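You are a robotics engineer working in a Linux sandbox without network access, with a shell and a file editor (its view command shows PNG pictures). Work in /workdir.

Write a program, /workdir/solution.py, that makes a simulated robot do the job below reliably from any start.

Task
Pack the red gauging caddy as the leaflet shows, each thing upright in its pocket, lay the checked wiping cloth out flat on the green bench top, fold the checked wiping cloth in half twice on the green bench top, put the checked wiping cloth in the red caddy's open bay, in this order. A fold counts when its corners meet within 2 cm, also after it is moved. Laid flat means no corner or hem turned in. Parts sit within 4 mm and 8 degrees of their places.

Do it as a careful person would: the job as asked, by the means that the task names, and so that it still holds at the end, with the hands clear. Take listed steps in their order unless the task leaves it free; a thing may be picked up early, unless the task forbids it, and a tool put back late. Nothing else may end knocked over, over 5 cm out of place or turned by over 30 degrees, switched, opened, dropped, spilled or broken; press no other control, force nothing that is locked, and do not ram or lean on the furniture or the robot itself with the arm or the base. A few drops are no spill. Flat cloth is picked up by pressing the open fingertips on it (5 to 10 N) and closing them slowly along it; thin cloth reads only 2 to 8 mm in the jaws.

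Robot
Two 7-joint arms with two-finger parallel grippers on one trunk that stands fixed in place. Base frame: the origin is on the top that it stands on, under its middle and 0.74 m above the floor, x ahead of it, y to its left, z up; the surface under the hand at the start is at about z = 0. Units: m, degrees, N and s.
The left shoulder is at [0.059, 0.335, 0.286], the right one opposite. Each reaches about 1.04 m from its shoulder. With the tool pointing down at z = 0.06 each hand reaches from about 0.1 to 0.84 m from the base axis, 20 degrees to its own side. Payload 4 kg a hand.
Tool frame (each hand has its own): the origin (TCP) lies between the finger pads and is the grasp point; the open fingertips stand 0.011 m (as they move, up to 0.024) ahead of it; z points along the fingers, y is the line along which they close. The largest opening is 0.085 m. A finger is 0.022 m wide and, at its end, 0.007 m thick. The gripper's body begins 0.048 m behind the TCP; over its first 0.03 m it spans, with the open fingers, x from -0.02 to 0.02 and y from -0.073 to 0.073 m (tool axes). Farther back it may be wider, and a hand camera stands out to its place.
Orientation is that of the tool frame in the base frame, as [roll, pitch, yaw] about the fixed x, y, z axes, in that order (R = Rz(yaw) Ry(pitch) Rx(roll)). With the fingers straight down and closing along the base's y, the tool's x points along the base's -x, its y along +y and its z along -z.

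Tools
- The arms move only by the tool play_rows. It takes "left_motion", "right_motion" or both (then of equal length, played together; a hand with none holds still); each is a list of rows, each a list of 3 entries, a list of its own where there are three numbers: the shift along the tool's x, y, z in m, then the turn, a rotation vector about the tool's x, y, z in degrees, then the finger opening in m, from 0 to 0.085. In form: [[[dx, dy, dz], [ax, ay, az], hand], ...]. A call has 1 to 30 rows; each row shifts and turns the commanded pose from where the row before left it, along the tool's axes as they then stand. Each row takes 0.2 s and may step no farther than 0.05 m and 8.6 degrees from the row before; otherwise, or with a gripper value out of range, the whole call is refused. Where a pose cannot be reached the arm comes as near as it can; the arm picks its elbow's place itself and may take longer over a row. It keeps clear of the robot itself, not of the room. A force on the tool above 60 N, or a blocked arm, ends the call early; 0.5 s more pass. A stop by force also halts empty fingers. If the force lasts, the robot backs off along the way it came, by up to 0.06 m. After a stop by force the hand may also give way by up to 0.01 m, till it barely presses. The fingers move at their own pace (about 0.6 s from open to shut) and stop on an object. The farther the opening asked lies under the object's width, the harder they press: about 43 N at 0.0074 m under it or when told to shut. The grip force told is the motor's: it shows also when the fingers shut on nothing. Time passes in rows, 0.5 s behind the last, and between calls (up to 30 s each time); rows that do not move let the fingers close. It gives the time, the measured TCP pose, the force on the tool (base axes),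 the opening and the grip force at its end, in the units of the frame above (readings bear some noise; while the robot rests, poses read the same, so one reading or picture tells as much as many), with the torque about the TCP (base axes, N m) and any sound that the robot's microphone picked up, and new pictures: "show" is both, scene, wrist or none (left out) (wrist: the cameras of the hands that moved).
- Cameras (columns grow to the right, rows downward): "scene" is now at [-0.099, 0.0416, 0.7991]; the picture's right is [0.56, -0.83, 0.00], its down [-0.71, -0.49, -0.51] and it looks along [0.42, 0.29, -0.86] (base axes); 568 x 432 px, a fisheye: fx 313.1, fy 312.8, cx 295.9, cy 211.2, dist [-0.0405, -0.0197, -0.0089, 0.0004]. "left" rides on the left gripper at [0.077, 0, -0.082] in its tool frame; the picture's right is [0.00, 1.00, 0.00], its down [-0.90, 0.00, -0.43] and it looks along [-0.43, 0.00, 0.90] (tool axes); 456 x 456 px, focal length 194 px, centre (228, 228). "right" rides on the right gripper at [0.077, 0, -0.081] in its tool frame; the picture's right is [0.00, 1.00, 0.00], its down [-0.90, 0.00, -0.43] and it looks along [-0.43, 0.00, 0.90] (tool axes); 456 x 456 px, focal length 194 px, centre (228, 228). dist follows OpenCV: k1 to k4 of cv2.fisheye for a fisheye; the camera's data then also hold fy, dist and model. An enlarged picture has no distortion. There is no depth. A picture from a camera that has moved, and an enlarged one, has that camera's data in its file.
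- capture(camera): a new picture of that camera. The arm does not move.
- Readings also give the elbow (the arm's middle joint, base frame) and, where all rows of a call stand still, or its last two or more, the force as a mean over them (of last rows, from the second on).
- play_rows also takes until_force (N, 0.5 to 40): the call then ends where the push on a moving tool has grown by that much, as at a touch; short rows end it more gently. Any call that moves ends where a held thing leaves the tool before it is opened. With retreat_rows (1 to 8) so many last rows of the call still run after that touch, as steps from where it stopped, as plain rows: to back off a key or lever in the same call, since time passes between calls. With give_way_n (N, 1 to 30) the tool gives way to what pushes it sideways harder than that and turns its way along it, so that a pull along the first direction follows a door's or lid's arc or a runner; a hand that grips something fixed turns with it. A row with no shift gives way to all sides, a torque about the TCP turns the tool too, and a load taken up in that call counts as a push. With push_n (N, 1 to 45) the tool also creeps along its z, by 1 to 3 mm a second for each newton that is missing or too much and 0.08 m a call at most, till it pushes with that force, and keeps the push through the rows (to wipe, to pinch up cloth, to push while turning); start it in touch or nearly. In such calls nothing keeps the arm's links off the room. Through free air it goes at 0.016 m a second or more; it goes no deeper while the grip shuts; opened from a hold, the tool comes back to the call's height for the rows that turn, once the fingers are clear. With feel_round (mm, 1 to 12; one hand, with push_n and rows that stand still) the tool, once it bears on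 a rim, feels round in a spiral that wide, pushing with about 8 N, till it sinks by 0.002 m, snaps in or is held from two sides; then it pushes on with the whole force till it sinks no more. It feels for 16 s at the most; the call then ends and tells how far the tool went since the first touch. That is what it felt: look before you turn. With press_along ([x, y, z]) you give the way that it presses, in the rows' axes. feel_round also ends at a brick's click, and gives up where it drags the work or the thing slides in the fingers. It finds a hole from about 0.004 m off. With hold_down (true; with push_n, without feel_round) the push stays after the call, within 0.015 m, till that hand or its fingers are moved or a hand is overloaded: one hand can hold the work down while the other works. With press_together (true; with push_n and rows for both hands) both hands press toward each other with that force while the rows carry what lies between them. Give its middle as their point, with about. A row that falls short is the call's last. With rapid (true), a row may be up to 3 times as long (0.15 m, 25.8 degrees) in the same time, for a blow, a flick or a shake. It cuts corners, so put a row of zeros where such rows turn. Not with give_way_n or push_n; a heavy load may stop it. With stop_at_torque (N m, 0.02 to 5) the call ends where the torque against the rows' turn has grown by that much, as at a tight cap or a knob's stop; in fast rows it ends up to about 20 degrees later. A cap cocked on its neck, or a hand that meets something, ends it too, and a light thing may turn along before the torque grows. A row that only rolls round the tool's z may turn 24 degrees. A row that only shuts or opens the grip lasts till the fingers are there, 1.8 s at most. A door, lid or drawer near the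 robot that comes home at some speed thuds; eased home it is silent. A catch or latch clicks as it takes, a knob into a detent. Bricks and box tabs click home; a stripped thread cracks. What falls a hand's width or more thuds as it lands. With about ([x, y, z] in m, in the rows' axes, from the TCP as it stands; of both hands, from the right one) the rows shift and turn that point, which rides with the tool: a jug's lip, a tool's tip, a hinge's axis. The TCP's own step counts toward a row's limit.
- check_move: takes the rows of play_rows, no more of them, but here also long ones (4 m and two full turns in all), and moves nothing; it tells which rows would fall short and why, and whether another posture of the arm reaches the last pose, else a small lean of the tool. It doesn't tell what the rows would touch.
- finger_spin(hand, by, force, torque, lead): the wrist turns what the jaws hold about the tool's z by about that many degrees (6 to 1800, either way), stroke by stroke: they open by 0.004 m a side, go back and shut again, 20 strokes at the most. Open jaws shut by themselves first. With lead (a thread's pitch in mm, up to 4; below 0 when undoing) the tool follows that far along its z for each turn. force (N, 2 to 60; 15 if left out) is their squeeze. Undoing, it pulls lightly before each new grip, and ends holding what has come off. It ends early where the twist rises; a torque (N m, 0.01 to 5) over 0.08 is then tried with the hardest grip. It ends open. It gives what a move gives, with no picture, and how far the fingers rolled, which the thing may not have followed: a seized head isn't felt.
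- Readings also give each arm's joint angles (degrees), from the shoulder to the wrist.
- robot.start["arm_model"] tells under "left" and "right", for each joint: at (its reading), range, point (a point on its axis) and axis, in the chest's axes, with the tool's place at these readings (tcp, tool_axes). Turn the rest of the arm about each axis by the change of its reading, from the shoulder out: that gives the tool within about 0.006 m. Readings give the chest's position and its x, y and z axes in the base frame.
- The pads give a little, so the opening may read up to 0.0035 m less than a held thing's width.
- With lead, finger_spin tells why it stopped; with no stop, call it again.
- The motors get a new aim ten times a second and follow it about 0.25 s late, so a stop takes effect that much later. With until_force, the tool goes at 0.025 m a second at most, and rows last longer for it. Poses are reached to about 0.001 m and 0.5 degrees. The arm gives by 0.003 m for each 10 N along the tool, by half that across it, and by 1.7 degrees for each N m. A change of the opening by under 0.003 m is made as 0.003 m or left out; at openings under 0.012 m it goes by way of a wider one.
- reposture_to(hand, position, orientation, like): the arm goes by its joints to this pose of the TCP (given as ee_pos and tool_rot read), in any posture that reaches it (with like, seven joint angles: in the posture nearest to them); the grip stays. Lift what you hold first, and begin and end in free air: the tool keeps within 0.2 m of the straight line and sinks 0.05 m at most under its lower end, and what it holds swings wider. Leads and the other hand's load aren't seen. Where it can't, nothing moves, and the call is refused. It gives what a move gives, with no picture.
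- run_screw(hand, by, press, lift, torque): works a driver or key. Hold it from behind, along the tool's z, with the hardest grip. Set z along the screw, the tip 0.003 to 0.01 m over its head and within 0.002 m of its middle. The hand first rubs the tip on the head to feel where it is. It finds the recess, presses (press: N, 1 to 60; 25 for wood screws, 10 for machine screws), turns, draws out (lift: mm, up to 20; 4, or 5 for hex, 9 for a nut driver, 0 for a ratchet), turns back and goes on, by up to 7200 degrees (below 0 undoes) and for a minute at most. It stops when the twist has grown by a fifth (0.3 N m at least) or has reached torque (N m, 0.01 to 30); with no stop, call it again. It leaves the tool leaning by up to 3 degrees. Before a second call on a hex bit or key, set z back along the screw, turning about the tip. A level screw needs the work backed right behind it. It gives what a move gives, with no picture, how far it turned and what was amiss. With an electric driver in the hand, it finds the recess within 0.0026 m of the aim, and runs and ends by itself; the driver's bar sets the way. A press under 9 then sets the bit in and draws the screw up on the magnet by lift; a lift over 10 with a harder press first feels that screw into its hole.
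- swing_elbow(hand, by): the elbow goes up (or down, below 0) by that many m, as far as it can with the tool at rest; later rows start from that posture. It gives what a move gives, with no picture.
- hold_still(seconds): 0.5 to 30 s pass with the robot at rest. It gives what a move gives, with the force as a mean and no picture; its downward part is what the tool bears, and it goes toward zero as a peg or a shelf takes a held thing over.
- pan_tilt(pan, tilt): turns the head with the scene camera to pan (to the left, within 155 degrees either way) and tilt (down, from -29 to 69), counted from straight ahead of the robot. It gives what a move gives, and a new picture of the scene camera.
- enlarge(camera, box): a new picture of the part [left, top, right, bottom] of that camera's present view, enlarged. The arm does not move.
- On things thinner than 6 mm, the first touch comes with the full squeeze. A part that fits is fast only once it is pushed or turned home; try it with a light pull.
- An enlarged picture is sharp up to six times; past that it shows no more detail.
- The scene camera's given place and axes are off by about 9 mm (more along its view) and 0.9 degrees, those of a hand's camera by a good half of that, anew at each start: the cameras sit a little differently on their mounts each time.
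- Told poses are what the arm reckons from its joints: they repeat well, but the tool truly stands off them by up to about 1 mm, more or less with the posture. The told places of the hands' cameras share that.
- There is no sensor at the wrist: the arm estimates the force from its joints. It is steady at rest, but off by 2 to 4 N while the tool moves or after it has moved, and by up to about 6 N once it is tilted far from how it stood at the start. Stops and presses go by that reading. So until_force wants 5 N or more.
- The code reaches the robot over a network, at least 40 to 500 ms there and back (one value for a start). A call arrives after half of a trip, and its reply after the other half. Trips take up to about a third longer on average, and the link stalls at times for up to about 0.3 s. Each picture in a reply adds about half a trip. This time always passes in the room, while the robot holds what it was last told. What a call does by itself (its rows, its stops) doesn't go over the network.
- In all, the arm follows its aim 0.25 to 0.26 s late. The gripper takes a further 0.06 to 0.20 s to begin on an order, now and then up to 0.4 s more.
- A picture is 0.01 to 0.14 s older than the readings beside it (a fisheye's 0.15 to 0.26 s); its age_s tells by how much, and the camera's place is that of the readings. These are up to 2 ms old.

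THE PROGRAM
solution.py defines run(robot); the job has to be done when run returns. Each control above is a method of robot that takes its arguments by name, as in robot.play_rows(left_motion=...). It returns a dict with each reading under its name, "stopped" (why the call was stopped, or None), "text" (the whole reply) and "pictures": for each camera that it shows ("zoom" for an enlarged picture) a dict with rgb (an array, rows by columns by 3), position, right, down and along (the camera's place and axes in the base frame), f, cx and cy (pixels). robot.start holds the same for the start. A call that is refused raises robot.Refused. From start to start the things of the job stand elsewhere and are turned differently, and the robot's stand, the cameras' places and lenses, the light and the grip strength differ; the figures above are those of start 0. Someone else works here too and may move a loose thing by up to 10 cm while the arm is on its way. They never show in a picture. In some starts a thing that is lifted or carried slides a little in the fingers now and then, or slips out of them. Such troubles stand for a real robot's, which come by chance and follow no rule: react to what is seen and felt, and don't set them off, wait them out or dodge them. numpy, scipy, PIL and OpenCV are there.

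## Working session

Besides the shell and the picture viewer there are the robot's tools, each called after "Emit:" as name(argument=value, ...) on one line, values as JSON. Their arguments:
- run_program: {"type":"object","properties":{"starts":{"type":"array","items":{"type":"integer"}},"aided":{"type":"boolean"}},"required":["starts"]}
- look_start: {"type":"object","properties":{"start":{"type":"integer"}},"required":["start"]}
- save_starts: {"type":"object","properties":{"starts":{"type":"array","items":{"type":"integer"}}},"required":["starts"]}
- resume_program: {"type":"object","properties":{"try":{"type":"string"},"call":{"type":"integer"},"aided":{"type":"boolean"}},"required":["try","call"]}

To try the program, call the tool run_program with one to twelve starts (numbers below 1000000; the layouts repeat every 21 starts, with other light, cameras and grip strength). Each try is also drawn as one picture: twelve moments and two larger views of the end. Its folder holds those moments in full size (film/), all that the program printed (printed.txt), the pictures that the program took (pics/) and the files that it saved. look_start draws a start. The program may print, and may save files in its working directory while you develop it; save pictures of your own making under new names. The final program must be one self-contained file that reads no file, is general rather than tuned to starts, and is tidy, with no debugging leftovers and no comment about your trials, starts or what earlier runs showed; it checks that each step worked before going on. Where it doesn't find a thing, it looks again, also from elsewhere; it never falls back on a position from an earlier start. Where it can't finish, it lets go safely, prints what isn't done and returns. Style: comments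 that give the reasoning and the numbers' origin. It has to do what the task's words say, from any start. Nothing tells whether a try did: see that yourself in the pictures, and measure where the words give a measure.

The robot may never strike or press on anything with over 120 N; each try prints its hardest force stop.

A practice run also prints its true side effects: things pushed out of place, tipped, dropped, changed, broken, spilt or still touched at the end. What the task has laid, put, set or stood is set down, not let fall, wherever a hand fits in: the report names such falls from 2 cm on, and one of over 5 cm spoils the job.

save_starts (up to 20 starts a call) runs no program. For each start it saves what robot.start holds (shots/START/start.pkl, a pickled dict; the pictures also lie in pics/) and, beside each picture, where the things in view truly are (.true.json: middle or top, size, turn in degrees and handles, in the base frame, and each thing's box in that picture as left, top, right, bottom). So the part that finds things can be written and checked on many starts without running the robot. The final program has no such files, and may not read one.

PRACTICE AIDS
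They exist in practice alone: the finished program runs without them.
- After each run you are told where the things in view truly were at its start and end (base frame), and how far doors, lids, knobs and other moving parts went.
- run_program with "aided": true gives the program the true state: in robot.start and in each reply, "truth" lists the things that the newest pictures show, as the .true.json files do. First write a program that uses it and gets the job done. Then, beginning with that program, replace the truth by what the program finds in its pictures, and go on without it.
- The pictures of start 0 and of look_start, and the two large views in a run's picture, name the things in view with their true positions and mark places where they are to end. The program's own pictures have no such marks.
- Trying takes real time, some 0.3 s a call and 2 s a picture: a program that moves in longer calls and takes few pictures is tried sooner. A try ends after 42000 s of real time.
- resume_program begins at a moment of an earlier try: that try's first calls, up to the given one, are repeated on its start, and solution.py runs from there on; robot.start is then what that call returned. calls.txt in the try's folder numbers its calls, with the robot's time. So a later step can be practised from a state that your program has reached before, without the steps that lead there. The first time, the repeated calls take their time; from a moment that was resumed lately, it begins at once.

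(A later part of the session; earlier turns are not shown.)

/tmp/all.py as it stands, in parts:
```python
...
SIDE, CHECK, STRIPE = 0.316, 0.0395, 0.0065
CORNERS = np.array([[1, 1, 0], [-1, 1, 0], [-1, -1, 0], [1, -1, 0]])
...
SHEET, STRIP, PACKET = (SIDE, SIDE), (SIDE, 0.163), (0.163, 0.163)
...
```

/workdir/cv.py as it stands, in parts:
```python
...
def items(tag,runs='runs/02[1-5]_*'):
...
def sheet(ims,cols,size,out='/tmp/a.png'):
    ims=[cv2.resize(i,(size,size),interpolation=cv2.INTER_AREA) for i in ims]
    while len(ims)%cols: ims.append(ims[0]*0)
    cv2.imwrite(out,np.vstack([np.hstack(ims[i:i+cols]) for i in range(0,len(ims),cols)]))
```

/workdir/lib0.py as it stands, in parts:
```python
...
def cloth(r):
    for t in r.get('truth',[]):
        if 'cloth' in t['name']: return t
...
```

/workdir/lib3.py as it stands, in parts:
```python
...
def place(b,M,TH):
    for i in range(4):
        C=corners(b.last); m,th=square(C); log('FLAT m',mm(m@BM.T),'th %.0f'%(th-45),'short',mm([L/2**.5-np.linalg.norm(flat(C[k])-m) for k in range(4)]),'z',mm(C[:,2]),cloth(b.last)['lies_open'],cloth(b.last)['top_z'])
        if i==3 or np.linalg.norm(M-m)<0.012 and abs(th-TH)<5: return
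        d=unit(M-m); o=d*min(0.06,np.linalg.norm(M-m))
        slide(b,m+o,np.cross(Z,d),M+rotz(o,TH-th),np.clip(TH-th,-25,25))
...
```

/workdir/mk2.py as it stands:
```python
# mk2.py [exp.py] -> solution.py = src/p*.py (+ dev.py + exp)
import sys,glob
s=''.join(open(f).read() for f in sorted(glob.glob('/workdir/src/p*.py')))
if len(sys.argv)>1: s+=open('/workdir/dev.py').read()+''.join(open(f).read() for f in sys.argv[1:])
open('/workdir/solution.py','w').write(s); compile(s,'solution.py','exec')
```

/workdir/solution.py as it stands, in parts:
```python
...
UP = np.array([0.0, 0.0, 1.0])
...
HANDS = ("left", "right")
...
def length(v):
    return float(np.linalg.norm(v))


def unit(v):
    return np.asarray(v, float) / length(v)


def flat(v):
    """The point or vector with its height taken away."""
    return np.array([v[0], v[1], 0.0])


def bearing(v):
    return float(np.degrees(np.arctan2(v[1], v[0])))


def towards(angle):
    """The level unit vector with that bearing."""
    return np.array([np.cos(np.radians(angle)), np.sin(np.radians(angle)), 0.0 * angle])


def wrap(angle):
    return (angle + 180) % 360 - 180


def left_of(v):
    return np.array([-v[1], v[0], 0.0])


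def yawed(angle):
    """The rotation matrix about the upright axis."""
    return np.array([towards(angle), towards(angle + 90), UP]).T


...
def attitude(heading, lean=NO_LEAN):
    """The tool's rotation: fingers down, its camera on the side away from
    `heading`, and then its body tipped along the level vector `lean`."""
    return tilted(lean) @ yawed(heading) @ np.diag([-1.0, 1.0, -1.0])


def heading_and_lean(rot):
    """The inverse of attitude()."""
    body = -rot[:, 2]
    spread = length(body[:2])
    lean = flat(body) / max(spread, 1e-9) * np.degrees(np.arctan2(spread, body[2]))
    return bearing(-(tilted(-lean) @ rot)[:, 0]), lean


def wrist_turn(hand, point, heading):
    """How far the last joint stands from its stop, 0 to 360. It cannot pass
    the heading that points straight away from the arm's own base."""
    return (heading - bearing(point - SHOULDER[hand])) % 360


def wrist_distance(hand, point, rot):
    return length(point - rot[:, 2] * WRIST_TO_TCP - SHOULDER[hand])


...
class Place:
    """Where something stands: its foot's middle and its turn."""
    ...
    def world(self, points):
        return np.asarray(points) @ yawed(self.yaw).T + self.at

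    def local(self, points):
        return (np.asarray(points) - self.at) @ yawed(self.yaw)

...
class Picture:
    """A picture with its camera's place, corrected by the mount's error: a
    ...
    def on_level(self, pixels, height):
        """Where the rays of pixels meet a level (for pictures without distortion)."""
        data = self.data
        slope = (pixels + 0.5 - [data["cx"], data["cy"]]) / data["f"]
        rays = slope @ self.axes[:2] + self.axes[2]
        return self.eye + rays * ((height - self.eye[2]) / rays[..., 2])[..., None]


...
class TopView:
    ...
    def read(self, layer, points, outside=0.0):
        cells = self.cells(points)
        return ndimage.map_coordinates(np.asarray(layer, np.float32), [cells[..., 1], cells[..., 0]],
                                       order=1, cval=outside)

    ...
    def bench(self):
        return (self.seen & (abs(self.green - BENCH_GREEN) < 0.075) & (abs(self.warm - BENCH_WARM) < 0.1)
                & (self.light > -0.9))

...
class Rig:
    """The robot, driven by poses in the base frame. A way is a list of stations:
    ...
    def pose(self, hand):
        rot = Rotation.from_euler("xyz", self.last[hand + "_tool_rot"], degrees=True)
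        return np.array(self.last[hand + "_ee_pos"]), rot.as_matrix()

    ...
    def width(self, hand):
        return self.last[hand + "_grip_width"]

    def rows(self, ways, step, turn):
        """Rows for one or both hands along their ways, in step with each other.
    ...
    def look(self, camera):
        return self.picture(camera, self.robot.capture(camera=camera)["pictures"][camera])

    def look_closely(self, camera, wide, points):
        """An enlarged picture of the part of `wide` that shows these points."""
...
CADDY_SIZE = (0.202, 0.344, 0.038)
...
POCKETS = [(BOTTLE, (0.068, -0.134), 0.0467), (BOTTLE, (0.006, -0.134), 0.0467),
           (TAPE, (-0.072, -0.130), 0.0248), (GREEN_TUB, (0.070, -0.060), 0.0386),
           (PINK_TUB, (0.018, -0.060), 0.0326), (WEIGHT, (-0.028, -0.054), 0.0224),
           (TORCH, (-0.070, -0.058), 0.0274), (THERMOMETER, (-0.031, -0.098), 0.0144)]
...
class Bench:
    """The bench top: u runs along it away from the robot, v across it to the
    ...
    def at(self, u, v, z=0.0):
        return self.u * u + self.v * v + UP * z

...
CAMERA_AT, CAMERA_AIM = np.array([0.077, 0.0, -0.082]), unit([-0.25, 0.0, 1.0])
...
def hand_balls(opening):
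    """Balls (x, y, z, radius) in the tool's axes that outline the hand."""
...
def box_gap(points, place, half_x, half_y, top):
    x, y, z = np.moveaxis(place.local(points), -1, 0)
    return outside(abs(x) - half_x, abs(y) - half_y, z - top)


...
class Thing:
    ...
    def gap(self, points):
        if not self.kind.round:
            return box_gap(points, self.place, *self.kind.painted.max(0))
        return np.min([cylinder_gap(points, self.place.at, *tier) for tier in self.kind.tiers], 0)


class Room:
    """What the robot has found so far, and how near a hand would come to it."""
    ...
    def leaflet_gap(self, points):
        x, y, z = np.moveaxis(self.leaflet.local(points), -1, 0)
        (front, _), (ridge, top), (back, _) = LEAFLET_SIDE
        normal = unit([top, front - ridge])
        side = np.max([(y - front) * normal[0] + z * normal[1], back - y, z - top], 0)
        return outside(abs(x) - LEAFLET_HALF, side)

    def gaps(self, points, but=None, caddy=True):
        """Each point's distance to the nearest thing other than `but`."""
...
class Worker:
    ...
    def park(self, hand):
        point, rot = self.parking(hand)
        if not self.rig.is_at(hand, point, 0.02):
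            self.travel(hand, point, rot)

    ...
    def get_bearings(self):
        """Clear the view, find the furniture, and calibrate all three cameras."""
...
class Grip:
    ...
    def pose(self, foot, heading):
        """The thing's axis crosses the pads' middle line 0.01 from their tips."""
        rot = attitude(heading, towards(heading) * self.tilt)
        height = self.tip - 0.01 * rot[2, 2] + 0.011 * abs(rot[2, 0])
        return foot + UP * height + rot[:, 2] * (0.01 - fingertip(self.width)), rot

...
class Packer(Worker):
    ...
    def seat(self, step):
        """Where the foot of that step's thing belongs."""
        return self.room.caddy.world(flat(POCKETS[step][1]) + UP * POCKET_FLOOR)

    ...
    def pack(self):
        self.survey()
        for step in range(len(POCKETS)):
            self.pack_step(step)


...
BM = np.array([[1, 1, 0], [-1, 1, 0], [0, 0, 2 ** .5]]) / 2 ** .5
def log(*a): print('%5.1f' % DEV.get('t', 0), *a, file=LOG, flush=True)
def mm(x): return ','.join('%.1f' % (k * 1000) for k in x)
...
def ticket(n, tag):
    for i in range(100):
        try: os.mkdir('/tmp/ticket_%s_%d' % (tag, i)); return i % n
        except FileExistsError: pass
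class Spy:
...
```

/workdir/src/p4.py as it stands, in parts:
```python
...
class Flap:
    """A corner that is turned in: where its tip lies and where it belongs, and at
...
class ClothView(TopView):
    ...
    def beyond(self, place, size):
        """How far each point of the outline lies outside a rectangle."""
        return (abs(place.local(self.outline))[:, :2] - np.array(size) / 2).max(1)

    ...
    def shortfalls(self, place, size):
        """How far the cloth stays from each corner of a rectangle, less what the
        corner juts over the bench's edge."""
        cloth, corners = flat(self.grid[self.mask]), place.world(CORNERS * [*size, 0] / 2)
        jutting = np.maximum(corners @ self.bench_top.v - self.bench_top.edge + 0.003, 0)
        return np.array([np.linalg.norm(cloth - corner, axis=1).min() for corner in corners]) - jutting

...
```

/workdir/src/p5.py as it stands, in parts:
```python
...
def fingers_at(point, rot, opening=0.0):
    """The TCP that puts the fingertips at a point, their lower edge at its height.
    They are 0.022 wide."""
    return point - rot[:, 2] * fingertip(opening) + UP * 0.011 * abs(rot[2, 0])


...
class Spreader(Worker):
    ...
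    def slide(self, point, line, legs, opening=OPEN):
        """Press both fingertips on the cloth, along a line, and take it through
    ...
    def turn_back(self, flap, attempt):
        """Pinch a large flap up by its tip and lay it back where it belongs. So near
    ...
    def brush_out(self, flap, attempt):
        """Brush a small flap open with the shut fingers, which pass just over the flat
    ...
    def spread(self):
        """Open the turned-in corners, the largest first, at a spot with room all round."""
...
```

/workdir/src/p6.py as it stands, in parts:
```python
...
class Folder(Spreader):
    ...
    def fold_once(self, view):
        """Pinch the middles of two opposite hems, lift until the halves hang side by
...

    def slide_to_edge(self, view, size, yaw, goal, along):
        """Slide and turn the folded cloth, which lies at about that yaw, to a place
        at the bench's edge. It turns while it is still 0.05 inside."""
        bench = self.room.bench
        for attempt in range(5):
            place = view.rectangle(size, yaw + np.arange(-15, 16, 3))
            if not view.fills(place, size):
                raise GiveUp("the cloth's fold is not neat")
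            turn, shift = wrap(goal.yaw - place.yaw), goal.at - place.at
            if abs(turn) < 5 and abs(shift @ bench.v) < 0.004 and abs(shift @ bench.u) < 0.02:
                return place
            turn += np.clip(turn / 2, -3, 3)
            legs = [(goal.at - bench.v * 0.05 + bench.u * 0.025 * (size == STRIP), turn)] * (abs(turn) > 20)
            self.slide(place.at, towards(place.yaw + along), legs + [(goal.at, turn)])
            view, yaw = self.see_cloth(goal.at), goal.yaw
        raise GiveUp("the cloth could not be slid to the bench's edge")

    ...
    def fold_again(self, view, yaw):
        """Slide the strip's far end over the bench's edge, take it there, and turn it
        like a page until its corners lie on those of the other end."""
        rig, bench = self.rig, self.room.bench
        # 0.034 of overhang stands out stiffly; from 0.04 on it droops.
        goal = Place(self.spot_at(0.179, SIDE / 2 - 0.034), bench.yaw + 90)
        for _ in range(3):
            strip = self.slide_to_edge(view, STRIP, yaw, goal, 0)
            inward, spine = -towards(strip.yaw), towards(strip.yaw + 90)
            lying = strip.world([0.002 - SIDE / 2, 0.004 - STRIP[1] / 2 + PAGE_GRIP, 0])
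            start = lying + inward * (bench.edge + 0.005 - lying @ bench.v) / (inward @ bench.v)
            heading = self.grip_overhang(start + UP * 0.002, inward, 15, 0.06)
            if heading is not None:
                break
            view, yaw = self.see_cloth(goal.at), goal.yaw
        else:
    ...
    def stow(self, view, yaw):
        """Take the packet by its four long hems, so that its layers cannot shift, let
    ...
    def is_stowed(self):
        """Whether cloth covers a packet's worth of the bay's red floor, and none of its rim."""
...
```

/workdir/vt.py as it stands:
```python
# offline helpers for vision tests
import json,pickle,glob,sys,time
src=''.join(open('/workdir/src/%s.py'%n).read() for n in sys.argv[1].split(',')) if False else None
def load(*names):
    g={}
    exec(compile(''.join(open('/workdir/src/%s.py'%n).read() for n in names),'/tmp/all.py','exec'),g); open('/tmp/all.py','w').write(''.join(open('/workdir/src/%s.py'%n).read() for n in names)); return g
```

```bash
cd /workdir; ls runs | sed 's/_start.*//' | uniq -c | tail -4; python - <<'E'
import json
L=[json.loads(l) for l in open('runs/025_start4/data.jsonl')] if __import__('os').path.exists('runs/025_start4/data.jsonl') else None
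import glob
f=sorted(glob.glob('runs/026*/data.jsonl'))[0]
for l in open(f):
    d=json.loads(l)
    for t in d['truth'] or []:
        if 'cloth' in t['name']: print(t); break
    else: continue
    break
print([t['name'] for t in d['truth']])
print([t for t in d['truth'] if 'tub' in t['name']][:1])
E
cat e17.py | head -120; cat lib6.py | head -80
```

```text
     12 023
     12 024
     12 025
     12 026
{'name': 'checked wiping cloth', 'centre': [0.554, 0.628, 0.004], 'corners': [[0.683, 0.529, 0.004], [0.754, 0.705, 0.001], [0.436, 0.718, 0.011], [0.352, 0.539, 0.014]], 'top_z': 0.026, 'own_corners': [[0.506, 0.661, 0.002], [0.352, 0.539, 0.014], [0.646, 0.632, 0.002], [0.754, 0.705, 0.001]], 'lies_open': 0.7}
['dip bottle', 'dip bottle', 'dip tape', 'water paste tub', 'fuel paste tub', 'dip weight', 'safety torch', 'cased thermometer', 'checked wiping cloth', 'green bench top', "red caddy's open bay"]
[{'name': 'water paste tub', 'centre': [0.194, 0.19, 0.026], 'size': [0.039, 0.039, 0.052], 'yaw': 51.0, 'tilt': 0, 'foot_top_z': [0.0, 0.052]}]
def land(b,h,p,R,w):
    p=flat(p); b.go(h,[(at_tip(p+Z*0.04,R,w),R,w),(at_tip(p+Z*0.009,R,w),R,w)])
    b.go(h,[(at_tip(p-Z*0.006,R,w),R,w)],until_force=5.0); return b.pose(h)[0][2]-at_tip(p,R,w)[2]
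def mountain1(b,w,shift):
    C=corners(b.last); m,th=square(C); e=dirn(th); d=np.cross(Z,e)
    far=flat(C[0]+C[3])/2; near=flat(C[1]+C[2])/2; near=near-d*np.clip(np.linalg.norm(flat(C[0]-C[3]))-np.linalg.norm(flat(C[1]-C[2])),0,0.006)/2
    log('  mids',mm([(far-m)@e,(far-m)@d,(near-m)@e,(near-m)@d]),'hems %.0f %.0f'%(np.linalg.norm(flat(C[0]-C[3]))*1000,np.linalg.norm(flat(C[1]-C[2]))*1000))
    th=az(far-near); e=dirn(th); d=np.cross(Z,e)
    pl,pr=far-e*0.014-d*shift,near+e*0.016-d*shift; span=np.linalg.norm(pl-pr)-0.002
    def hands(p,th,z,lean):
        e=dirn(th); RL,RR=ori(th+180,-e*18),ori(th+180,-e*lean); return (at_tip(p+e*span+Z*z,RL),RL),(at_tip(p+Z*z,RR),RR)
    lean=next(a for a in range(38,60) if wdist('right',*hands(pr,th,0,a)[1])<0.703)
    (_,RL),(_,RR)=hands(pr,th,0,lean); log('  M1 pr',mm(pr@BM.T),'lean',lean); need(lean<49,'reach')
    zl=land(b,'left',pl,RL,w)
    b.go('right',[(at_tip(pr-d*0.05-e*0.04+Z*0.16,RR),RR,w),(at_tip(pr-e*0.01+Z*0.08,RR),RR,w)]); zr=land(b,'right',pr,RR,w)
    log('  landed %.1f %.1f'%(zl*1000,zr*1000),mm((b.pose('left')[0]-at_tip(pl,RL,w))@BM.T),mm((b.pose('right')[0]-at_tip(pr,RR,w))@BM.T),b.last['left_ft_force'],b.last['right_ft_force'])
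    rows=[[[0,0,0],[0,0,0],float(x)] for x in [w,w]+list(np.arange(w-0.009,0.011,-0.009))+[0,0]]
    r=b.last=b.r.play_rows(left_motion=rows,right_motion=rows); b.g={'left':0,'right':0}
    log('  nips %.1f %.1f'%(r['left_grip_width']*1000,r['right_grip_width']*1000),r['left_ft_force'],r['right_ft_force'],r['stopped'])
    b.r.enlarge(camera='left',box=[168,200,288,320]); b.r.enlarge(camera='right',box=[168,200,288,320])
    need(min(r['left_grip_width'],r['right_grip_width'])>0.0013,'pinch')
    p1=uv(0.64,0.066); th1=55; d1=dirn(th1+90)
    def both(path,g=0.0,**k):
        W=[hands(pr+(p1-pr)*f+d1*s,th+(th1-th)*f,z,lean+(42-lean)*f) for s,z,f in path]; go2(b,[(*x[0],g) for x in W],[(*x[1],g) for x in W],**k)
    both([(-0.01,0.04,0),(-0.06,0.11,.5),(-0.11,0.155,1),(-0.135,0.155,1)]); absl(b,'hang')
    both([(-0.13,0.14,1),(-0.09,0.12,1),(-0.04,0.08,1),(0.01,0.035,1),(0.03,0.008,1)],step=0.012); offs(b,'M0',[(2,1),(3,0)],-d1)
    both([(0.03,0.008,1)]*4+[(0.03,0.06,1)],0.04); offs(b,'M1',[(2,1),(3,0)],-d1)
    RR=b.pose('right')[1]; b.go('right',[(at_tip(p1-d1*0.02-e*0.05+Z*0.17,RR),RR,0)]); b.go('right',[(uv(0.30,-0.08,0.22),b.Rspy,0)]); b.cam=b.r.capture(camera='right')['pictures']['right']
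    C=corners(b.last); need(np.linalg.norm(C[0]-C[3])<0.05 and np.linalg.norm(C[1]-C[2])<0.05,'fold 1')
def tipat2(p,psi,lean): R=ori(psi,lean); return (p-R[:,2]*0.024,R,0)
def stow9(b,e,d,off,diag,over=0.032):
    C=corners(b.last); need(np.linalg.norm(C[:,None]-C[None],axis=2).max()<0.07,'fold 2'); m=flat(C.mean(0))+d*0.080-e*0.078
    turn=wrap(az(V)-az(-d)); a=turn+np.clip(turn,-3,3); u0=0.71
    M=uv(u0,EDGE+over-0.08); slide2(b,m,e,[(uv(u0,0.15),a),(M,a)],z0=0.05); spread(b,'slid'); absl(b,'slid'); top(b,'over')
    uc=corners(b.last).mean(0)@U; ug=uc-0.079+off
    t=uv(ug,EDGE+0.005,0.004); psi=faces(b,t,-V,12,w=0.065,pics=False); spread(b,'held')
    b.go('left',[tipat2(flat(t)-V*x+Z*z,psi,V*(90-min(p,90))) for x,z,p in RISE[2]+[(0.115,0.16,90),(0.10,0.22,90)]],step=0.015); spread(b,'hang')
    ue=0.455+off
    b.go('left',[tipat2(uv(0.60,0.29,0.225),psi,Z*0),tipat2(uv(ue+diag,0.32,0.22),psi,Z*0),tipat2(uv(ue+diag,0.31,0.185),psi,Z*0)],step=0.025); spread(b,'over'); spy(b,uv(ue-0.04,.29,.10),80)
    P=[(uv(ue+diag*f,v),z) for v,z,f in[(.25,.165,.9),(.19,.125,.6),(.13,.07,.3),(.08,.016,0)]]; W=[tipat2(p+Z*z,psi,near_lean(p,z+0.024)) for p,z in P]
    b.go('left',W[:2],step=0.015); spread(b,'wall'); spy(b,uv(ue-0.04,.22,.07),80); b.go('left',W[2:],step=0.012); spread(b,'down'); spy(b,uv(ue-0.04,.15,.03),110)
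    p,R=b.pose('left'); q=p+Z*0.003+V*0.016; b.go('left',[(p+V*0.007,R,0.018),(q,R,0.036),(q,R,0.036),(q,R,0.036),(q+Z*0.03,R,0.036),(q+Z*0.08,R,0.036)],step=0.012)
    spread(b,'BAY'); absl(b,'BAY'); log('outline',[mm(np.array(c)@BM.T) for c in cloth(b.last)['corners']])
    top(b,'bay',uv(0.50,0.146),0.22)
def pre(b,kind,h,w,shift):
    watch(b); b.Rspy=b.pose('right')[1]; top(b,'start')
    C=corners(b.last); m,th=square(C,(1,3)); err=45+20-th
    slide2(b,m,flat(C[3]-C[1]),[(uv(0.79,0.095),err+np.clip(err*0.4,-6,6))]); top(b,'slid')
    flapA(b,0.65,0.03,0.006)
    for i in range(3):
        C=corners(b.last); m,th=square(C,(1,3))
        if sq(m,th)[0]@V>EDGE+0.015: slide2(b,m-V*0.04,U,[(uv(0.79,0.09)-V*0.04,0)]); top(b,'back')
        err=plough(b,0,kind if i==0 else 1,h if i==0 else 0.0055); top(b,'stroked')
        if err<0.025 and corners(b.last)[0,2]<0.02: break
    tow(b,1,0.025); top(b,'towed')
    place(b,uv(0.645,0.072)); need(cloth(b.last)['lies_open']>0.9,'not flat'); top(b,'flat')
    R=ori(235,-dirn(55)*40); b.last=b.r.reposture_to(hand='right',position=uv(0.45,0.02,0.22).tolist(),orientation=Rot.from_matrix(R).as_euler('xyz',degrees=True).tolist(),like=[65,40,25,85,-30,35,13]); log('POST',b.last['right_joint angles'])
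    mountain1(b,w,shift)
def run(robot):
    global L
    L=0.316
    b=Bot(robot); v=ticket(12,'e17'); w=[0.040,0.045][v%2]; shift=[-0.002,0.002,0.0][(v//2)%3]; off=[0.035,0.048][v//6]; diag=[0,-0.035,-0.035,0][v%4]; a=[0.05,0.06][(v//3)%2]
    log('VAR w',w,'shift',shift,'a',a,'off',off,'diag',diag)
    try:
        pre(b,0,0.008,w,shift); top(b,'strip')
        turn_strip(b,uv(0.735,EDGE+0.034-0.158),135); top(b,'edge')
        e,d=fold2(b,1,a,15,aim=-0.002,side=0.003); top(b,'f2'); stow9(b,e,d,off,diag)
    except Abort: pass
EDGE=0.28
class Abort(Exception): pass
def need(ok,why):
    if not ok: log('ABORT',why); raise Abort(why)
SH={'left':BASE['left']+Z*0.286,'right':BASE['right']+Z*0.286}
def wdist(h,p,R): return np.linalg.norm(p-R[:,2]*0.31-SH[h])
def pre(b):
    watch(b); b.Rspy=b.pose('right')[1]
    C=corners(b.last); m,th=square(C,(1,3))
    slide(b,m,flat(C[3]-C[1]),uv(0.80,0.09),np.clip(1.3*(45+12-th),-35,25))
    flapA(b,0.65,0.03,0.006); open_flap(b,0,0.8,0.01,0.5)
    place(b,uv(0.785,0.098),56); need(cloth(b.last)['lies_open']>0.94,'not flat')
    mountain1(b,0.038,42)
def place(b,M,TH):
    for i in range(5):
        C=corners(b.last); m,th=square(C); log('FLAT m',mm(m@BM.T),'th %.0f'%(th-45),'short',mm([L/2**.5-np.linalg.norm(flat(C[k])-m) for k in range(4)]),'z',mm(C[:,2]),cloth(b.last)['lies_open'],cloth(b.last)['top_z'])
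        err=TH-th; off=(M-dirn(TH)*0.142)-(m-dirn(th)*0.142)
        if i==4 or abs(off@U)<0.008 and abs(off@V)<0.014 and abs(err)<5: return
        d=unit(M-m); o=d*min(0.05,np.linalg.norm(M-m))
        slide2(b,m+o,np.cross(Z,d),[(M+rotz(o,err),err+np.clip(err*1.2,-12,12))])
def slide2(b,p,d,legs,w=0.085,F=7,z0=0.03):
    psi=head(p,d,180-legs[-1][1]/2); touch(b,p,ori(psi),w,z0); z=b.pose('left')[0][2]
    b.go('left',[(flat(q)+Z*z,ori(psi+a),w) for q,a in legs],step=0.010,turn=5,push_n=F)
    p,R=b.pose('left'); b.go('left',[(p+Z*0.055,R,w)])
def mountain1(b,w,lean):
    C=corners(b.last); m,th=square(C); e=dirn(th); d=np.cross(Z,e)
    pl,pr=m+e*(L/2-0.014),m-e*(L/2-0.016); RL,RR=ori(th+180,-e*18),ori(th+180,-e*lean)
    s0=0.0
    while wdist('right',at_tip(pr+d*(0.03+s0),RR),RR)>0.708 and s0>-0.03: s0-=0.005
    log('  M1 pr',mm(pr@BM.T),'s0',s0,'wrist %.3f'%wdist('right',at_tip(pr+d*(0.03+s0),RR),RR)); need(s0>-0.03,'reach')
    need(nip(b,'left',pl,RL,w)>0.0012,'left pinch')
    b.go('right',[(at_tip(pr-d*0.05-e*0.04+Z*0.17,RR),RR,w),(at_tip(pr+Z*0.09,RR),RR,w)]); need(nip(b,'right',pr,RR,w)>0.0012,'right pinch')
    def both(path,g=0.0,**k): go2(b,[(at_tip(pl-e*0.001+d*(s+s0*(z>0.05 or s>0))+Z*z,RL),RL,g) for s,z in path],[(at_tip(pr+e*0.001+d*(s+s0*(z>0.05 or s>0))+Z*z,RR),RR,g) for s,z in path],**k)
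    both([(-0.01,0.04),(-0.06,0.11),(-0.11,0.155),(-0.135,0.155)]); absl(b,'hang')
    both([(-0.13,0.14),(-0.09,0.12),(-0.04,0.08),(0.01,0.035),(0.03,0.008)],step=0.012)
    both([(0.03,0.008),(0.03,0.008),(0.03,0.06)],0.03); offs(b,'M1',[(2,1),(3,0)],-d)
    b.go('right',[(at_tip(pr-d*0.02-e*0.05+Z*0.17,RR),RR,0)]); b.go('right',[(uv(0.30,-0.08,0.22),b.Rspy,0)]); b.cam=b.r.capture(camera='right')['pictures']['right']
    C=corners(b.last); need(np.linalg.norm(C[0]-C[3])<0.05 and np.linalg.norm(C[1]-C[2])<0.05,'fold 1')
def turn_strip(b,M,TH):
    for i in range(4):
        C,e,d=strip(b); m=flat(C.mean(0))+d*0.08; err=wrap(TH-az(e)); fix=[0,3] if TH<0 else [1,2]
        if i: m=flat(C[fix].mean(0))+d*0.08+e*L/2*(-1 if TH<0 else 1)
        log('STRIP off',mm((m-M)@BM.T),'err %.0f'%err,'len %.0f'%(np.linalg.norm(C[0]+C[3]-C[1]-C[2])*500)); offs(b,'  ',[(2,1),(3,0)],-d)
        if abs(err)<5 and abs((m-M)@V)<0.004 and abs((m-M)@U)<0.02: return
        need(i<3,'strip not placed')
        if i==0: a=err+np.clip(err,-3,3); slide2(b,m,e,[(M-V*0.05+U*0.025,a),(M,a)])
        else: slide2(b,m,e,[(M,err+np.clip(err*0.5,-4,4))])
        spy(b,M,60)
def faces(b,t,e,down=10,w=0.06,pics=True):
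    R=ori(head(t,e,180),-e*(90-down)); c=t-R[:,2]*0.024; s=c-e*0.035; need(wdist('left',s,R)<0.715,'face reach')
    p=b.pose('left')[0]
    b.go('left',[(flat(p)*0.3+flat(s)*0.7+Z*0.10,R,w),(s+Z*0.05,R,w),(s,R,w),(s-Z*0.004,R,w)]); b.go('left',[(c-Z*0.004,R,w)],step=0.02)
    if pics: spy(b,t,25)
    b.go('left',[(c-Z*0.002,R,0.04),(c,R,0.02)]+[(c,R,0)]*4)
    log('  faces %.1f'%(b.last['left_grip_width']*1000),'F',b.last['left_ft_force']); need(0.001<b.last['left_grip_width']<0.015,'faces')
    return split(R)[0]
RISE=[[(.004,.018,40),(.016,.035,70),(.038,.052,95),(.07,.078,105),(.10,.103,108)],
      [(.005,.016,45),(.020,.030,85),(.045,.045,115),(.08,.072,122),(.108,.10,120)],
      [(.002,.018,45),(.010,.038,80),(.028,.060,100),(.055,.087,105),(.09,.112,108)]]
def fold2(b,k,h=0.92,p1=120,aim=0.0,a=0.083):
    C,e,d=strip(b); fix=[0,3]
    if e@V>0: e=-e; fix=[1,2]
    far=flat(C[fix].mean(0))+d*a; t=far+e*(EDGE+0.005-far@V)/(e@V)+Z*0.002
    g=L-np.linalg.norm(flat(t-far)); log('  held length %.0f'%(g*1000)); absl(b,'strip')
    psi=faces(b,t,e); absl(b,'held')
    C=corners(b.last); q=flat(C[fix].mean(0))+d*a-e*(g-aim); r=np.linalg.norm(flat(q-t))/2; n=unit(flat(q-t))
    def at(x,z,p): R=ori(psi,e*(p-90)); return (flat(t)+n*x+Z*z-R[:,2]*0.024,R,0)
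    P=RISE[k]; b.go('left',[at(*x) for x in P[:3]],step=0.015); spy(b,t+e*0.06+Z*0.04,45)
    b.go('left',[at(*x) for x in P[3:]]+[at(r,h*r+0.004,P[-1][2])],step=0.015); spy(b,t+e*0.12+Z*0.06,50); absl(b,'apex')
    b.go('left',[at(r+r*np.sin(x),h*r*np.cos(x)+0.004+0.014*np.sin(x),P[-1][2]+(p1-P[-1][2])*x/1.571) for x in np.radians([15,30,45,60,75,90])],step=0.015); spread(b,'end'); spy(b,q-e*0.04,40)
    draw(b); spread(b,'F2'); absl(b,'F2'); spy(b,q-e*0.05,40)
    return e,d
def draw(b,w=0.038,back=0.045):
    p,R=b.pose('left'); b.go('left',[(p,R,w),(p,R,w),(p,R,w),(p-R[:,2]*back,R,w),(p-R[:,2]*back+Z*0.04,R,w)],step=0.015)
def stow4(b,e,d,kind,k,path,over=0.032):
    """kind 0: by the second spine, 1: by the long hems, 2: by the short hems"""
    C=corners(b.last); need(np.linalg.norm(C[:,None]-C[None],axis=2).max()<0.07,'fold 2'); m=flat(C.mean(0))+d*0.080-e*0.078
    out=[-e,-d,e][kind]; turn=wrap(az(V)-az(out)); a=turn+np.clip(turn,-3,3); u0=0.74
    M=uv(u0,EDGE+over-0.08); slide2(b,m,d if kind!=1 else e,[(uv(u0,0.15),a),(M,a)],z0=0.05); spread(b,'slid'); absl(b,'slid'); spy(b,M,45)
    if kind: log('  over %.0f'%((corners(b.last).mean(0)@V-EDGE)*1000))
```

```bash
cd /workdir; cat > src/p9.py <<'E'


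# ---------------------------------------------------------------- the job

class Job(Packer, Folder):
    def do(self):
        self.get_bearings()
        self.pack()
        self.park("right")
        view, yaw = self.fold_once(self.spread())
        self.stow(*self.fold_again(view, yaw))
        self.is_stowed()


def run(robot):
    Job(Rig(robot)).do()
E
cat > devc.py <<'E'
# ---- cloth hooks
def C(): return np.array(DEV['cloth']['own_corners']) if 'cloth' in DEV else np.zeros((4, 3))
def uvz(p): return ','.join('%.0f' % (k * 1000) for k in np.asarray(p) @ BM.T)
def cl(tag):
    c = C(); t = DEV.get('cloth', {}); D = np.linalg.norm(c[:, None] - c[None], axis=2) * 1000
    if D.max() < 90: s = 'SPREAD %.0f (01 %.0f 02 %.0f 03 %.0f 12 %.0f 13 %.0f 23 %.0f)' % (D.max(), D[0, 1], D[0, 2], D[0, 3], D[1, 2], D[1, 3], D[2, 3])
    elif max(D[0, 3], D[1, 2]) < 90:
        e = unit(flat(c[0] + c[3] - c[1] - c[2])); d = left_of(e); s = 'PAIRS 2-1 %.0f,%.0f 3-0 %.0f,%.0f len %.0f' % (*(np.array([e, d]) @ (c[2] - c[1]) * 1000), *(np.array([e, d]) @ (c[3] - c[0]) * 1000), length(c[0] + c[3] - c[1] - c[2]) * 500)
    else: s = ''
    log('  CL', tag, s, ' '.join(uvz(p) for p in c), 'open', t.get('lies_open'), 'top', t.get('top_z'))
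def after(owner, name, post, pre=None):
    f = getattr(owner, name)
    @functools.wraps(f)
    def g(*a, **k):
        if pre: pre(*a, **k)
        r = f(*a, **k); post(r, *a, **k); return r
    setattr(owner, name, g)
def tagged(owner, *names):
    for name in names: after(owner, name, lambda *a, **k: None, lambda *a, name=name, **k: (DEV.__setitem__('tag', name), log('==', name)))
tagged(Spreader, 'spread'); tagged(Folder, 'fold_once', 'fold_again', 'stow')
after(Spreader, 'see_cloth', lambda v, s, c: (log('see #%d' % DEV['n'], 'area %.2f' % (v.area / SIDE ** 2), 'mid', uvz(v.middle), 'edge %.1f' % (s.room.bench.edge * 1000), 'byaw %.1f' % s.room.bench.yaw,
      'edge err %.1f' % (((s.room.bench.at(v.middle @ s.room.bench.u, s.room.bench.edge) @ BM.T)[1] - .28) * 1000)), cl('seen')))
def rect_log(p, v, size, yaws):
    if size != SHEET: log('  rect', uvz(p.at), 'yaw %.1f' % (p.yaw - 45), 'true in rect', ' '.join('%.0f,%.0f' % tuple(q[:2] * 1000) for q in p.local(C())))
after(ClothView, 'rectangle', rect_log)
after(ClothView, 'sheet', lambda p, v: log('  sheet', uvz(p.at), 'yaw %.1f' % (p.yaw - 45), 'true in sheet', ' '.join('%.0f,%.0f' % tuple(q[:2] * 1000) for q in p.local(C()))))
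after(ClothView, 'fills', lambda r, v, p, size: log('  fills', r, mm(v.shortfalls(p, size)), 'beyond %.1f' % (np.percentile(v.beyond(p, size), 98) * 1000)))
after(ClothView, 'flaps', lambda r, v, p: log('  flaps', ['reach %.0f err %s' % (f.reach * 1000, mm(min((flat(f.tip - c) for c in C()), key=length)[:2])) for f in r]))
after(Spreader, 'pinch', lambda r, s, h, p, rot, w: log('  pinch', h, uvz(p), 'w %.1f' % (r * 1000)))
after(Spreader, 'slide', lambda r, s, p, line, legs, *a: log('  slide', uvz(p), [(uvz(q), round(float(t))) for q, t in legs]))
after(Spreader, 'turn_back', lambda *a: cl('turned')); after(Spreader, 'brush_out', lambda *a: cl('brushed'))
def hem_log(r, s, hand, sheet, sides, rot):
    c = DEV['c0']; a, b = sorted(c, key=lambda q: q @ towards(sheet.yaw) * (1 if hand == 'left' else -1))[2:]
    log('  hem', hand, 'sides', sides, 'pinch - true middle', mm(((r[0] - (a + b) / 2) @ yawed(sheet.yaw))[:2]), 'hem len %.0f' % (length(a - b) * 1000))
after(Folder, 'pinch_hem', hem_log, lambda *a: DEV.__setitem__('c0', C()))
after(Folder, 'grip_overhang', lambda r, s, p, *a: (log('  overhang', uvz(p), 'w %.1f' % (s.rig.width('left') * 1000), r is not None), cl('gripped')))
after(Folder, 'is_stowed', lambda r, s: (log('stowed', r), cl('END')))
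_play = Rig.play
def play(self, rows, **k):
    w = DEV.get('worker'); 
    if w and DEV.get('tag') in ('spread', 'fold_once', 'fold_again', 'stow'):
        for hand, rs in rows.items():
            p, R = self.pose(hand); worst = (1, None)
            for sh, tu, op in rs:
                p = p + R @ sh; R = R @ Rotation.from_rotvec(tu, degrees=True).as_matrix(); b = hand_balls(op); m = p + b[:, :3] @ R.T
                room = w.room; gaps = {'leaflet': room.leaflet_gap(m)}
                if DEV['tag'] != 'stow': gaps['caddy'] = box_gap(m, room.caddy, CADDY_SIZE[0] / 2, CADDY_SIZE[1] / 2, CADDY_SIZE[2])
                for t in room.things: gaps[t.kind.name] = t.gap(m)
                for n, g in gaps.items():
                    if (g - b[:, 3]).min() < worst[0]: worst = ((g - b[:, 3]).min(), n)
            if worst[0] < .01: log('   NEAR', hand, worst[1], '%.0f' % (worst[0] * 1000))
    r = _play(self, rows, **k)
    if len(rows) == 2: cl('both')
    return r
Rig.play = play
def spy(points):
    rig = DEV['rig']
    if 'wide' not in DEV: DEV['wide'] = rig.look('scene')
    rig.look_closely('scene', DEV['wide'], points)
E
cat > x2.py <<'E'
def run(robot):
    global STOW_GRIP, LAYING
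    v = ticket(12, 'x2a'); STOW_GRIP = [.015, .022, .028][v % 3]
    if v % 2: LAYING = ((-.135, .143), (-.085, .133), (-.04, .11), (0, .07), (.03, .03), (.045, .008))
    log('VAR', v, STOW_GRIP, LAYING[-1])
    rig = DEV['rig'] = Rig(Spy(robot)); w = DEV['worker'] = Job(rig)
    try:
        w.get_bearings()
        try: w.pack(); log('PACKED')
        except GiveUp as e: log('GIVEUP', e)
        except Exception: log(traceback.format_exc())
        w.park('right')
        view, yaw = w.fold_once(w.spread())
        w.stow(*w.fold_again(view, yaw)); w.is_stowed(); w.park('left'); log('DONE')
    except GiveUp as e: log('GIVEUP', e)
    except Exception: log(traceback.format_exc())
    log('real', time.time() - T0)
E
python mk2.py devc.py x2.py && python -m pyflakes solution.py 2>&1 | head; cat t6.py | head -60; cat cv.py
```

```text
python3.13: No module named pyflakes
# offline: observe() on recorded pictures of run 026
from vt import *
globals().update(load('p0','p1','p2','p3')); np.set_printoptions(precision=1,suppress=True,linewidth=200)
import collections
def pic(d,dirn):
    data=dict(d['cam']); data['rgb']=cv2.imread(dirn+'/'+d['file'])[:,:,::-1]
    car=np.array([data['right'],data['down'],data['along']]).T if d['camera']=='scene' else Rotation.from_euler('xyz',d['rot'],degrees=True).as_matrix()
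    return Picture(data,car,np.array(d['mount']))
if __name__=='__main__':
  K={k.name:k for k,_,_ in POCKETS}; C=collections.Counter()
  for dirn in sorted(glob.glob('runs/026_*')):
    D=[json.loads(l) for l in open(dirn+'/data.jsonl')]; allT={}
    lf=[t for d in D for t in d['truth'] or [] if t['name']=='leaflet'][0]
    n=0;last=None
    for d in D:
        if not any(d['mount']) or not d['truth']: continue
        Z='Z' in d['file']
        if d['camera']=='scene' and not Z: n+=1; wide=pic(d,dirn)
        if d['camera']=='scene' and (not Z or n>2): continue
        if d['camera']!='scene' and (d['width']<.08 or d['t']>400): continue
        p=pic(d,dirn)
        if d['camera']=='scene': p.carrier=wide.carrier; p.correct(np.array(d['mount']))
        c=p.on_level(np.array(p.rgb.shape[1::-1])/2.,0.04)
        if np.linalg.norm(c[:2]-[.17,.08])>.3: continue
        class R: start={}
        w=Packer(Rig(R)); w.room=Room(Bench(45,-.24,1.24,-.42,.28),Place(np.array([.269,.375,0]),45),Place(flat(lf['centre']),lf['yaw']+180))
        mode=('S' if d['camera']=='scene' else 'HZ' if Z else 'H')
        view=TopView(p,c,*{'S':(.32,.001),'H':(.25,.001),'HZ':(.11,.0004)}[mode]) if mode!='HZ' else TopView(p,p.on_level(np.array(p.rgb.shape[1::-1])/2.,0),.11,.0004)
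        w.observe(view,{'S':.72,'H':.8,'HZ':.68}[mode])
        T=[t for t in d['truth'] if t['name'] in K]
        for th in w.room.things:
            e=min([length(flat(th.place.at-t['centre'])) for t in T if t['name']==th.kind.name]+[9])
            if e>.008: print('FP',dirn[-2:],d['file'],th.kind.name,(th.place.at*1000).round(),'%.3f'%e); C[mode,'fp']+=1
            else: C[mode,'ok']+=1
        for t in T:
            if t['foot_top_z'][0]>.006: continue
            px=p.pixel(Place(flat(t['centre']),t['yaw']).world(K[t['name']].painted)); sz=np.array(p.rgb.shape[1::-1])
            inside=(px>2).all() and (px<sz-2).all() and view.read(view.seen,Place(flat(t['centre'])).world(K[t['name']].painted)).min()>.9
            if inside and mode!='H' and not any(th.kind.name==t['name'] and length(flat(th.place.at-t['centre']))<.008 for th in w.room.things):
                print('miss',dirn[-2:],d['file'],t['name'],['%.2f'%s for q,s in sightings(view,K[t['name']]) if length(flat(q.at-t['centre']))<.03][:2]); C[mode,'miss']+=1
  print(C)
# offline cloth data (runs 021-025): pictures roughly calibrated by a shift
from vt import *
globals().update(load('p0','p1','p2','p3','p4')); np.set_printoptions(precision=1,suppress=True,linewidth=200)
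LF={}
for d in glob.glob('shots/*'):
    LF[int(d[6:])%21]=[t for t in json.load(open(d+'/pics/000_scene.true.json'))['things'] if t['name']=='leaflet'][0]
def items(tag,runs='runs/02[1-5]_*'):
    for dirn in sorted(glob.glob(runs)):
        for l in open(dirn+'/data.jsonl'):
            d=json.loads(l)
            if 'cloth' in d and d['file'].endswith('_'+tag+'.png'):
                data=dict(d['cam']); data['rgb']=cv2.imread(dirn+'/'+d['file'])[:,:,::-1]
                lf=LF[int(dirn.split('start')[1])%21]
                room=Room(Bench(45,-.24,1.24,-.42,.272),Place(np.array([.269,.375,0]),45),Place(flat(lf['centre']),lf['yaw']+180))
                C=np.array(d['cloth']['own_corners'])
                yield dirn[5:].replace('start',''),Picture(data,np.eye(3),np.zeros(6)),room,C,d['cloth']
def draw(v,pts=(),col=(0,0,255)):
    im=np.ascontiguousarray(v.rgb[...,::-1]).astype(np.uint8)
    for p in v.outline: x,y=v.cells(p+UP*v.height).round().astype(int); im[y,x]=(0,255,255)
    for p in pts: cv2.circle(im,tuple(v.cells(flat(p)+UP*v.height).round().astype(int).tolist()),3,col,1)
    return im
def sheet(ims,cols,size,out='/tmp/a.png'):
    ims=[cv2.resize(i,(size,size),interpolation=cv2.INTER_AREA) for i in ims]
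    while len(ims)%cols: ims.append(ims[0]*0)
    cv2.imwrite(out,np.vstack([np.hstack(ims[i:i+cols]) for i in range(0,len(ims),cols)]))
```

```bash
cd /workdir; cat > fake.py <<'E'
# dry run of the cloth code on a kinematic fake with a drawn cloth
import sys,os
os.makedirs('/tmp/fk',exist_ok=True); src=open('/workdir/solution.py').read(); os.chdir('/tmp/fk'); exec(src)
class Fake:
    class Refused(Exception): pass
    def __init__(s):
        s.P={'left':[np.array([.43,.55,.25]),attitude(230)],'right':[np.array([.3,-.15,.5]),attitude(217)]}; s.w={'left':.085,'right':.085}; s.t=0
        s.cloth=Place(np.array([.78,.09,0])@BM,68); s.size=SHEET; s.start=s.reply()
    def reply(s,**k):
        r={'t':s.t,'stopped':None}
        for h,(p,R) in s.P.items(): r.update({h+'_ee_pos':p.tolist(),h+'_tool_rot':Rotation.from_matrix(R).as_euler('xyz',degrees=True).tolist(),h+'_grip_width':max(s.w[h],.0025),h+'_ft_force':[0,0,0],h+'_joint angles':[0]*7})
        c=s.cloth.world(CORNERS*[*s.size,0]/2)
        r['truth']=[{'name':'cloth','own_corners':c.tolist(),'lies_open':1,'top_z':0}]; r.update(k); return r
    def play_rows(s,left_motion=None,right_motion=None,**k):
        for h,rows in(('left',left_motion),('right',right_motion)):
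            if rows is None: continue
            assert 0<len(rows)<=30; json.dumps(rows); json.dumps(k)
            for sh,tu,op in rows:
                assert length(sh)<=.05 and length(tu)<=8.6 and 0<=op<=.085,(sh,tu,op)
                p,R=s.P[h]; q=p+R@sh; Q=R@Rotation.from_rotvec(tu,degrees=True).as_matrix()
                if k.get('push_n')==7:
                    a=wrap(heading_and_lean(Q)[0]-heading_and_lean(R)[0])*(.65 if s.size==SHEET else .97); s.cloth=Place(flat(q)+yawed(a)@flat(s.cloth.at-p),s.cloth.yaw+a)
                if 'until_force' in k: q[2]=max(q[2],fingers_at(UP*.001,Q,op)[2])
                d=wrist_distance(h,q,Q); wt=wrist_turn(h,q,heading_and_lean(Q)[0])
                if not .25<d<.715 or not 15<wt<345: print('REACH',DEV.get('tag'),h,uvz(q),'%.3f'%d,'%.0f'%wt)
                s.P[h]=[q,Q]; s.w[h]=op
            s.t+=.2*len(rows)/(2 if left_motion and right_motion else 1)
        if left_motion and right_motion and left_motion[-1][2]>0:
            a,b=(flat(s.P[h][0]+s.P[h][1][:,2]*.024) for h in HANDS); y=bearing(a-b); s.cloth=Place((a+b)/2-towards(y+90)*.07,y); s.size=STRIP
        if left_motion and left_motion[0][2]==.038 and DEV['tag']=='fold_again': s.cloth=Place(s.cloth.world([-SIDE/4,0,0]),s.cloth.yaw); s.size=PACKET
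        s.t+=.7; return s.reply()
    def reposture_to(s,hand,position,orientation,like): return s.reply()
    def check_move(s,**k): return {}
    def shot(s,cam,box):
        p,R=s.P[cam] if cam!='scene' else s.P['right']; k=456/(box[2]-box[0]); ax=np.array([[0,1,0],[-.9026,0,-.4305],[-.4305,0,.9026]])@R.T
        d=dict(position=(p+R@CAMERA_AT).tolist(),right=ax[0],down=ax[1],along=ax[2],f=194*k,cx=(228-box[0])*k,cy=(228-box[1])*k,rgb=np.zeros((456,456,3),np.uint8))
        X=Picture(d,np.eye(3),np.zeros(6)).on_level(np.dstack(np.meshgrid(np.arange(456.),np.arange(456.))),0.002)
        im=np.where((X@BM[1]<.28)[...,None],[120,150,128],[150,150,150]).astype(float); l=s.cloth.local(X)
        wave=np.cos(2*np.pi*(l[...,:2]+STRIPE)/CHECK).sum(-1)[...,None]; m=(abs(l[...,:2])<np.array(s.size)/2).all(-1)
        im[m]=(np.array([170,178,195])-wave*[25,17,4])[m]; d['rgb']=im.astype(np.uint8); return d
    def capture(s,camera): return s.reply(pictures={camera:s.shot(camera,[0,0,456,456])})
    def enlarge(s,camera,box): return s.reply(pictures={'zoom':s.shot(camera,box)})
f=Fake(); rig=DEV['rig']=Rig(Spy(f)); w=DEV['worker']=Job(rig)
w.room=Room(Bench(45,-.24,1.24,-.42,.275),Place(np.array([.269,.375,0]),45),Place(np.array([.55,.12,0]),45))
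w.room.things=[Thing(k,Place(w.seat(i),45),True) for i,(k,_,_) in enumerate(POCKETS)]
DEV['tag']='spread'; h=f.cloth.world([-SIDE/2,-SIDE/2,0]); fl=Flap(h+towards(113)*.2,np.array([towards(-100),towards(170)]),h,np.array([towards(68),towards(158)]))
w.turn_back(fl,0); w.brush_out(fl,0); w.brush_out(fl,1)
try:
    view,yaw=w.fold_once(w.spread()); w.stow(*w.fold_again(view,yaw)); w.is_stowed(); w.park('left')
finally: print(open('log.txt').read())
E
python fake.py 2>&1 | cut -c1-170 | tail -90
```

```text
  9.2   pinch left 753,73,0 w 2.5
 26.3   CL turned  864,297,0 573,174,0 696,-117,0 987,6,0 open 1 top 0
 33.2   CL brushed  864,297,0 573,174,0 696,-117,0 987,6,0 open 1 top 0
 41.5   CL brushed  864,297,0 573,174,0 696,-117,0 987,6,0 open 1 top 0
 41.5 == spread
 44.4 see #22 area 0.99 mid 779,88,0 edge 280.6 byaw 45.0 edge err 0.6
 44.4   CL seen  864,297,0 573,174,0 696,-117,0 987,6,0 open 1 top 0
 44.4   sheet 780,90,0 yaw 23.0 true in sheet 158,158 -158,158 -158,-158 158,-158
 44.4   flaps []
 44.4 == fold_once
 44.4   sheet 780,90,0 yaw 23.0 true in sheet 158,158 -158,158 -158,-158 158,-158
 44.4   fills True 5.9,1.3,1.3,1.2 beyond 0.2
 52.7   slide 776,160,0 [('777,194,0', -5)]
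 56.6 see #30 area 0.96 mid 776,117,0 edge 280.5 byaw 45.0 edge err 0.5
 56.6   CL seen  873,326,0 575,218,0 683,-79,0 980,29,0 open 1 top 0
 56.6   sheet 778,123,0 yaw 19.8 true in sheet 158,158 -158,158 -158,-158 158,-158
 56.6   fills True 0.4,1.5,1.5,1.4 beyond 0.4
 63.9   pinch left 915,171,0 w 2.5
 63.9   hem left sides [1 1] pinch - true middle -12.4,-1.9 hem len 316
 75.7   pinch right 649,75,0 w 2.5
 75.7   hem right sides [1 1] pinch - true middle 20.4,-2.0 hem len 316
 79.6   CL both  873,326,0 575,218,0 683,-79,0 980,29,0 open 1 top 0
 84.5   CL both  873,326,0 575,218,0 683,-79,0 980,29,0 open 1 top 0
 86.6   CL both  927,159,0 616,104,0 644,-56,0 956,-1,0 open 1 top 0
 95.2 see #53 area 0.52 mid 786,51,0 edge 281.1 byaw 45.0 edge err 1.1
 95.2   CL seen  927,159,0 616,104,0 644,-56,0 956,-1,0 open 1 top 0
 95.2 == fold_again
 95.2   rect 786,52,0 yaw 10.0 true in rect 158,81 -158,81 -158,-82 158,-82
 95.2   fills True 0.8,1.0,0.8,0.8 beyond 0.7

Traceback (most recent call last):
  File "/workdir/fake.py", line 49, in <module>
    view,yaw=w.fold_once(w.spread()); w.stow(*w.fold_again(view,yaw)); w.is_stowed(); w.park('left')
                                              ~~~~~~~~~~~~^^^^^^^^^^
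  File "<string>", line 1969, in g
  File "<string>", line 1790, in fold_again
  File "<string>", line 1762, in slide_to_edge
TypeError: can't multiply sequence by non-int of type 'numpy.bool'
```

```bash
cd /workdir; python - <<'E'
s=open('src/p6.py').read()
s=s.replace("def slide_to_edge(self, view, size, yaw, goal, along):","def slide_to_edge(self, view, size, yaw, goal):")
s=s.replace("""            legs = [(goal.at - bench.v * 0.05 + bench.u * 0.025 * (size == STRIP), turn)] * (abs(turn) > 20)
            self.slide(place.at, towards(place.yaw + along), legs + [(goal.at, turn)])
""","""            legs = [(goal.at - bench.v * 0.05 + bench.u * 0.025 * (size == STRIP), turn), (goal.at, turn)]
            self.slide(place.at, towards(place.yaw), legs if abs(turn) > 20 else legs[1:])
""").replace("yaw, goal, 0)","yaw, goal)")
open('src/p6.py','w').write(s)
E
python mk2.py devc.py x2.py; python fake.py 2>&1 | cut -c1-170 | grep -v "^ *[1-8]\?[0-9]\.[0-9] " | tail -60
```

```text
 95.2 see #53 area 0.52 mid 786,51,0 edge 281.1 byaw 45.0 edge err 1.1
 95.2   CL seen  927,159,0 616,104,0 644,-56,0 956,-1,0 open 1 top 0
 95.2 == fold_again
 95.2   rect 786,52,0 yaw 10.0 true in rect 158,81 -158,81 -158,-82 158,-82
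 95.2   fills True 0.8,1.0,0.8,0.8 beyond 0.7
107.1   slide 786,52,0 [('760,107,0', 83), ('735,157,0', 83)]
109.4 see #61 area 0.46 mid 736,138,0 edge 280.2 byaw 45.0 edge err 0.2
109.4   CL seen  652,314,0 655,-2,0 818,-1,0 815,315,0 open 1 top 0
109.4   rect 736,157,0 yaw 90.6 true in rect 158,81 -158,82 -158,-81 158,-82
109.4   fills True -0.9,1.0,1.4,-0.9 beyond 0.6
117.6   overhang 762,285,2 w 2.5 True
117.6   CL gripped  652,314,0 655,-2,0 818,-1,0 815,315,0 open 1 top 0
131.6 see #71 area 0.27 mid 736,78,0 edge 280.5 byaw 45.0 edge err 0.5
131.6   CL seen  654,158,0 655,-5,0 818,-3,0 817,160,0 open 1 top 0
131.6 == stow
131.6   rect 736,78,0 yaw 90.6 true in rect 81,82 -82,82 -82,-81 81,-81
131.6   fills True 0.3,1.2,1.2,1.4 beyond 0.6
142.7   slide 736,78,0 [('710,181,0', 92), ('710,231,0', 92)]
145.8 see #79 area 0.21 mid 711,213,0 edge 279.9 byaw 45.0 edge err -0.1
145.8   CL seen  629,149,0 792,149,0 792,312,0 629,312,0 open 1 top 0
145.8   rect 711,231,0 yaw 180.2 true in rect 82,82 -81,82 -82,-81 81,-81
145.8   fills True 1.3,1.6,-0.1,-0.1 beyond 0.5
154.0   overhang 736,285,4 w 2.5 True
154.0   CL gripped  629,149,0 792,149,0 792,312,0 629,312,0 open 1 top 0
173.9 stowed (np.float32(0.0), np.float32(0.0))
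173.9   CL END  629,149,0 792,149,0 792,312,0 629,312,0 open 1 top 0
```

```bash
cd /workdir; rm -rf /tmp/ticket_x2a*
```

```text
(no output)
```

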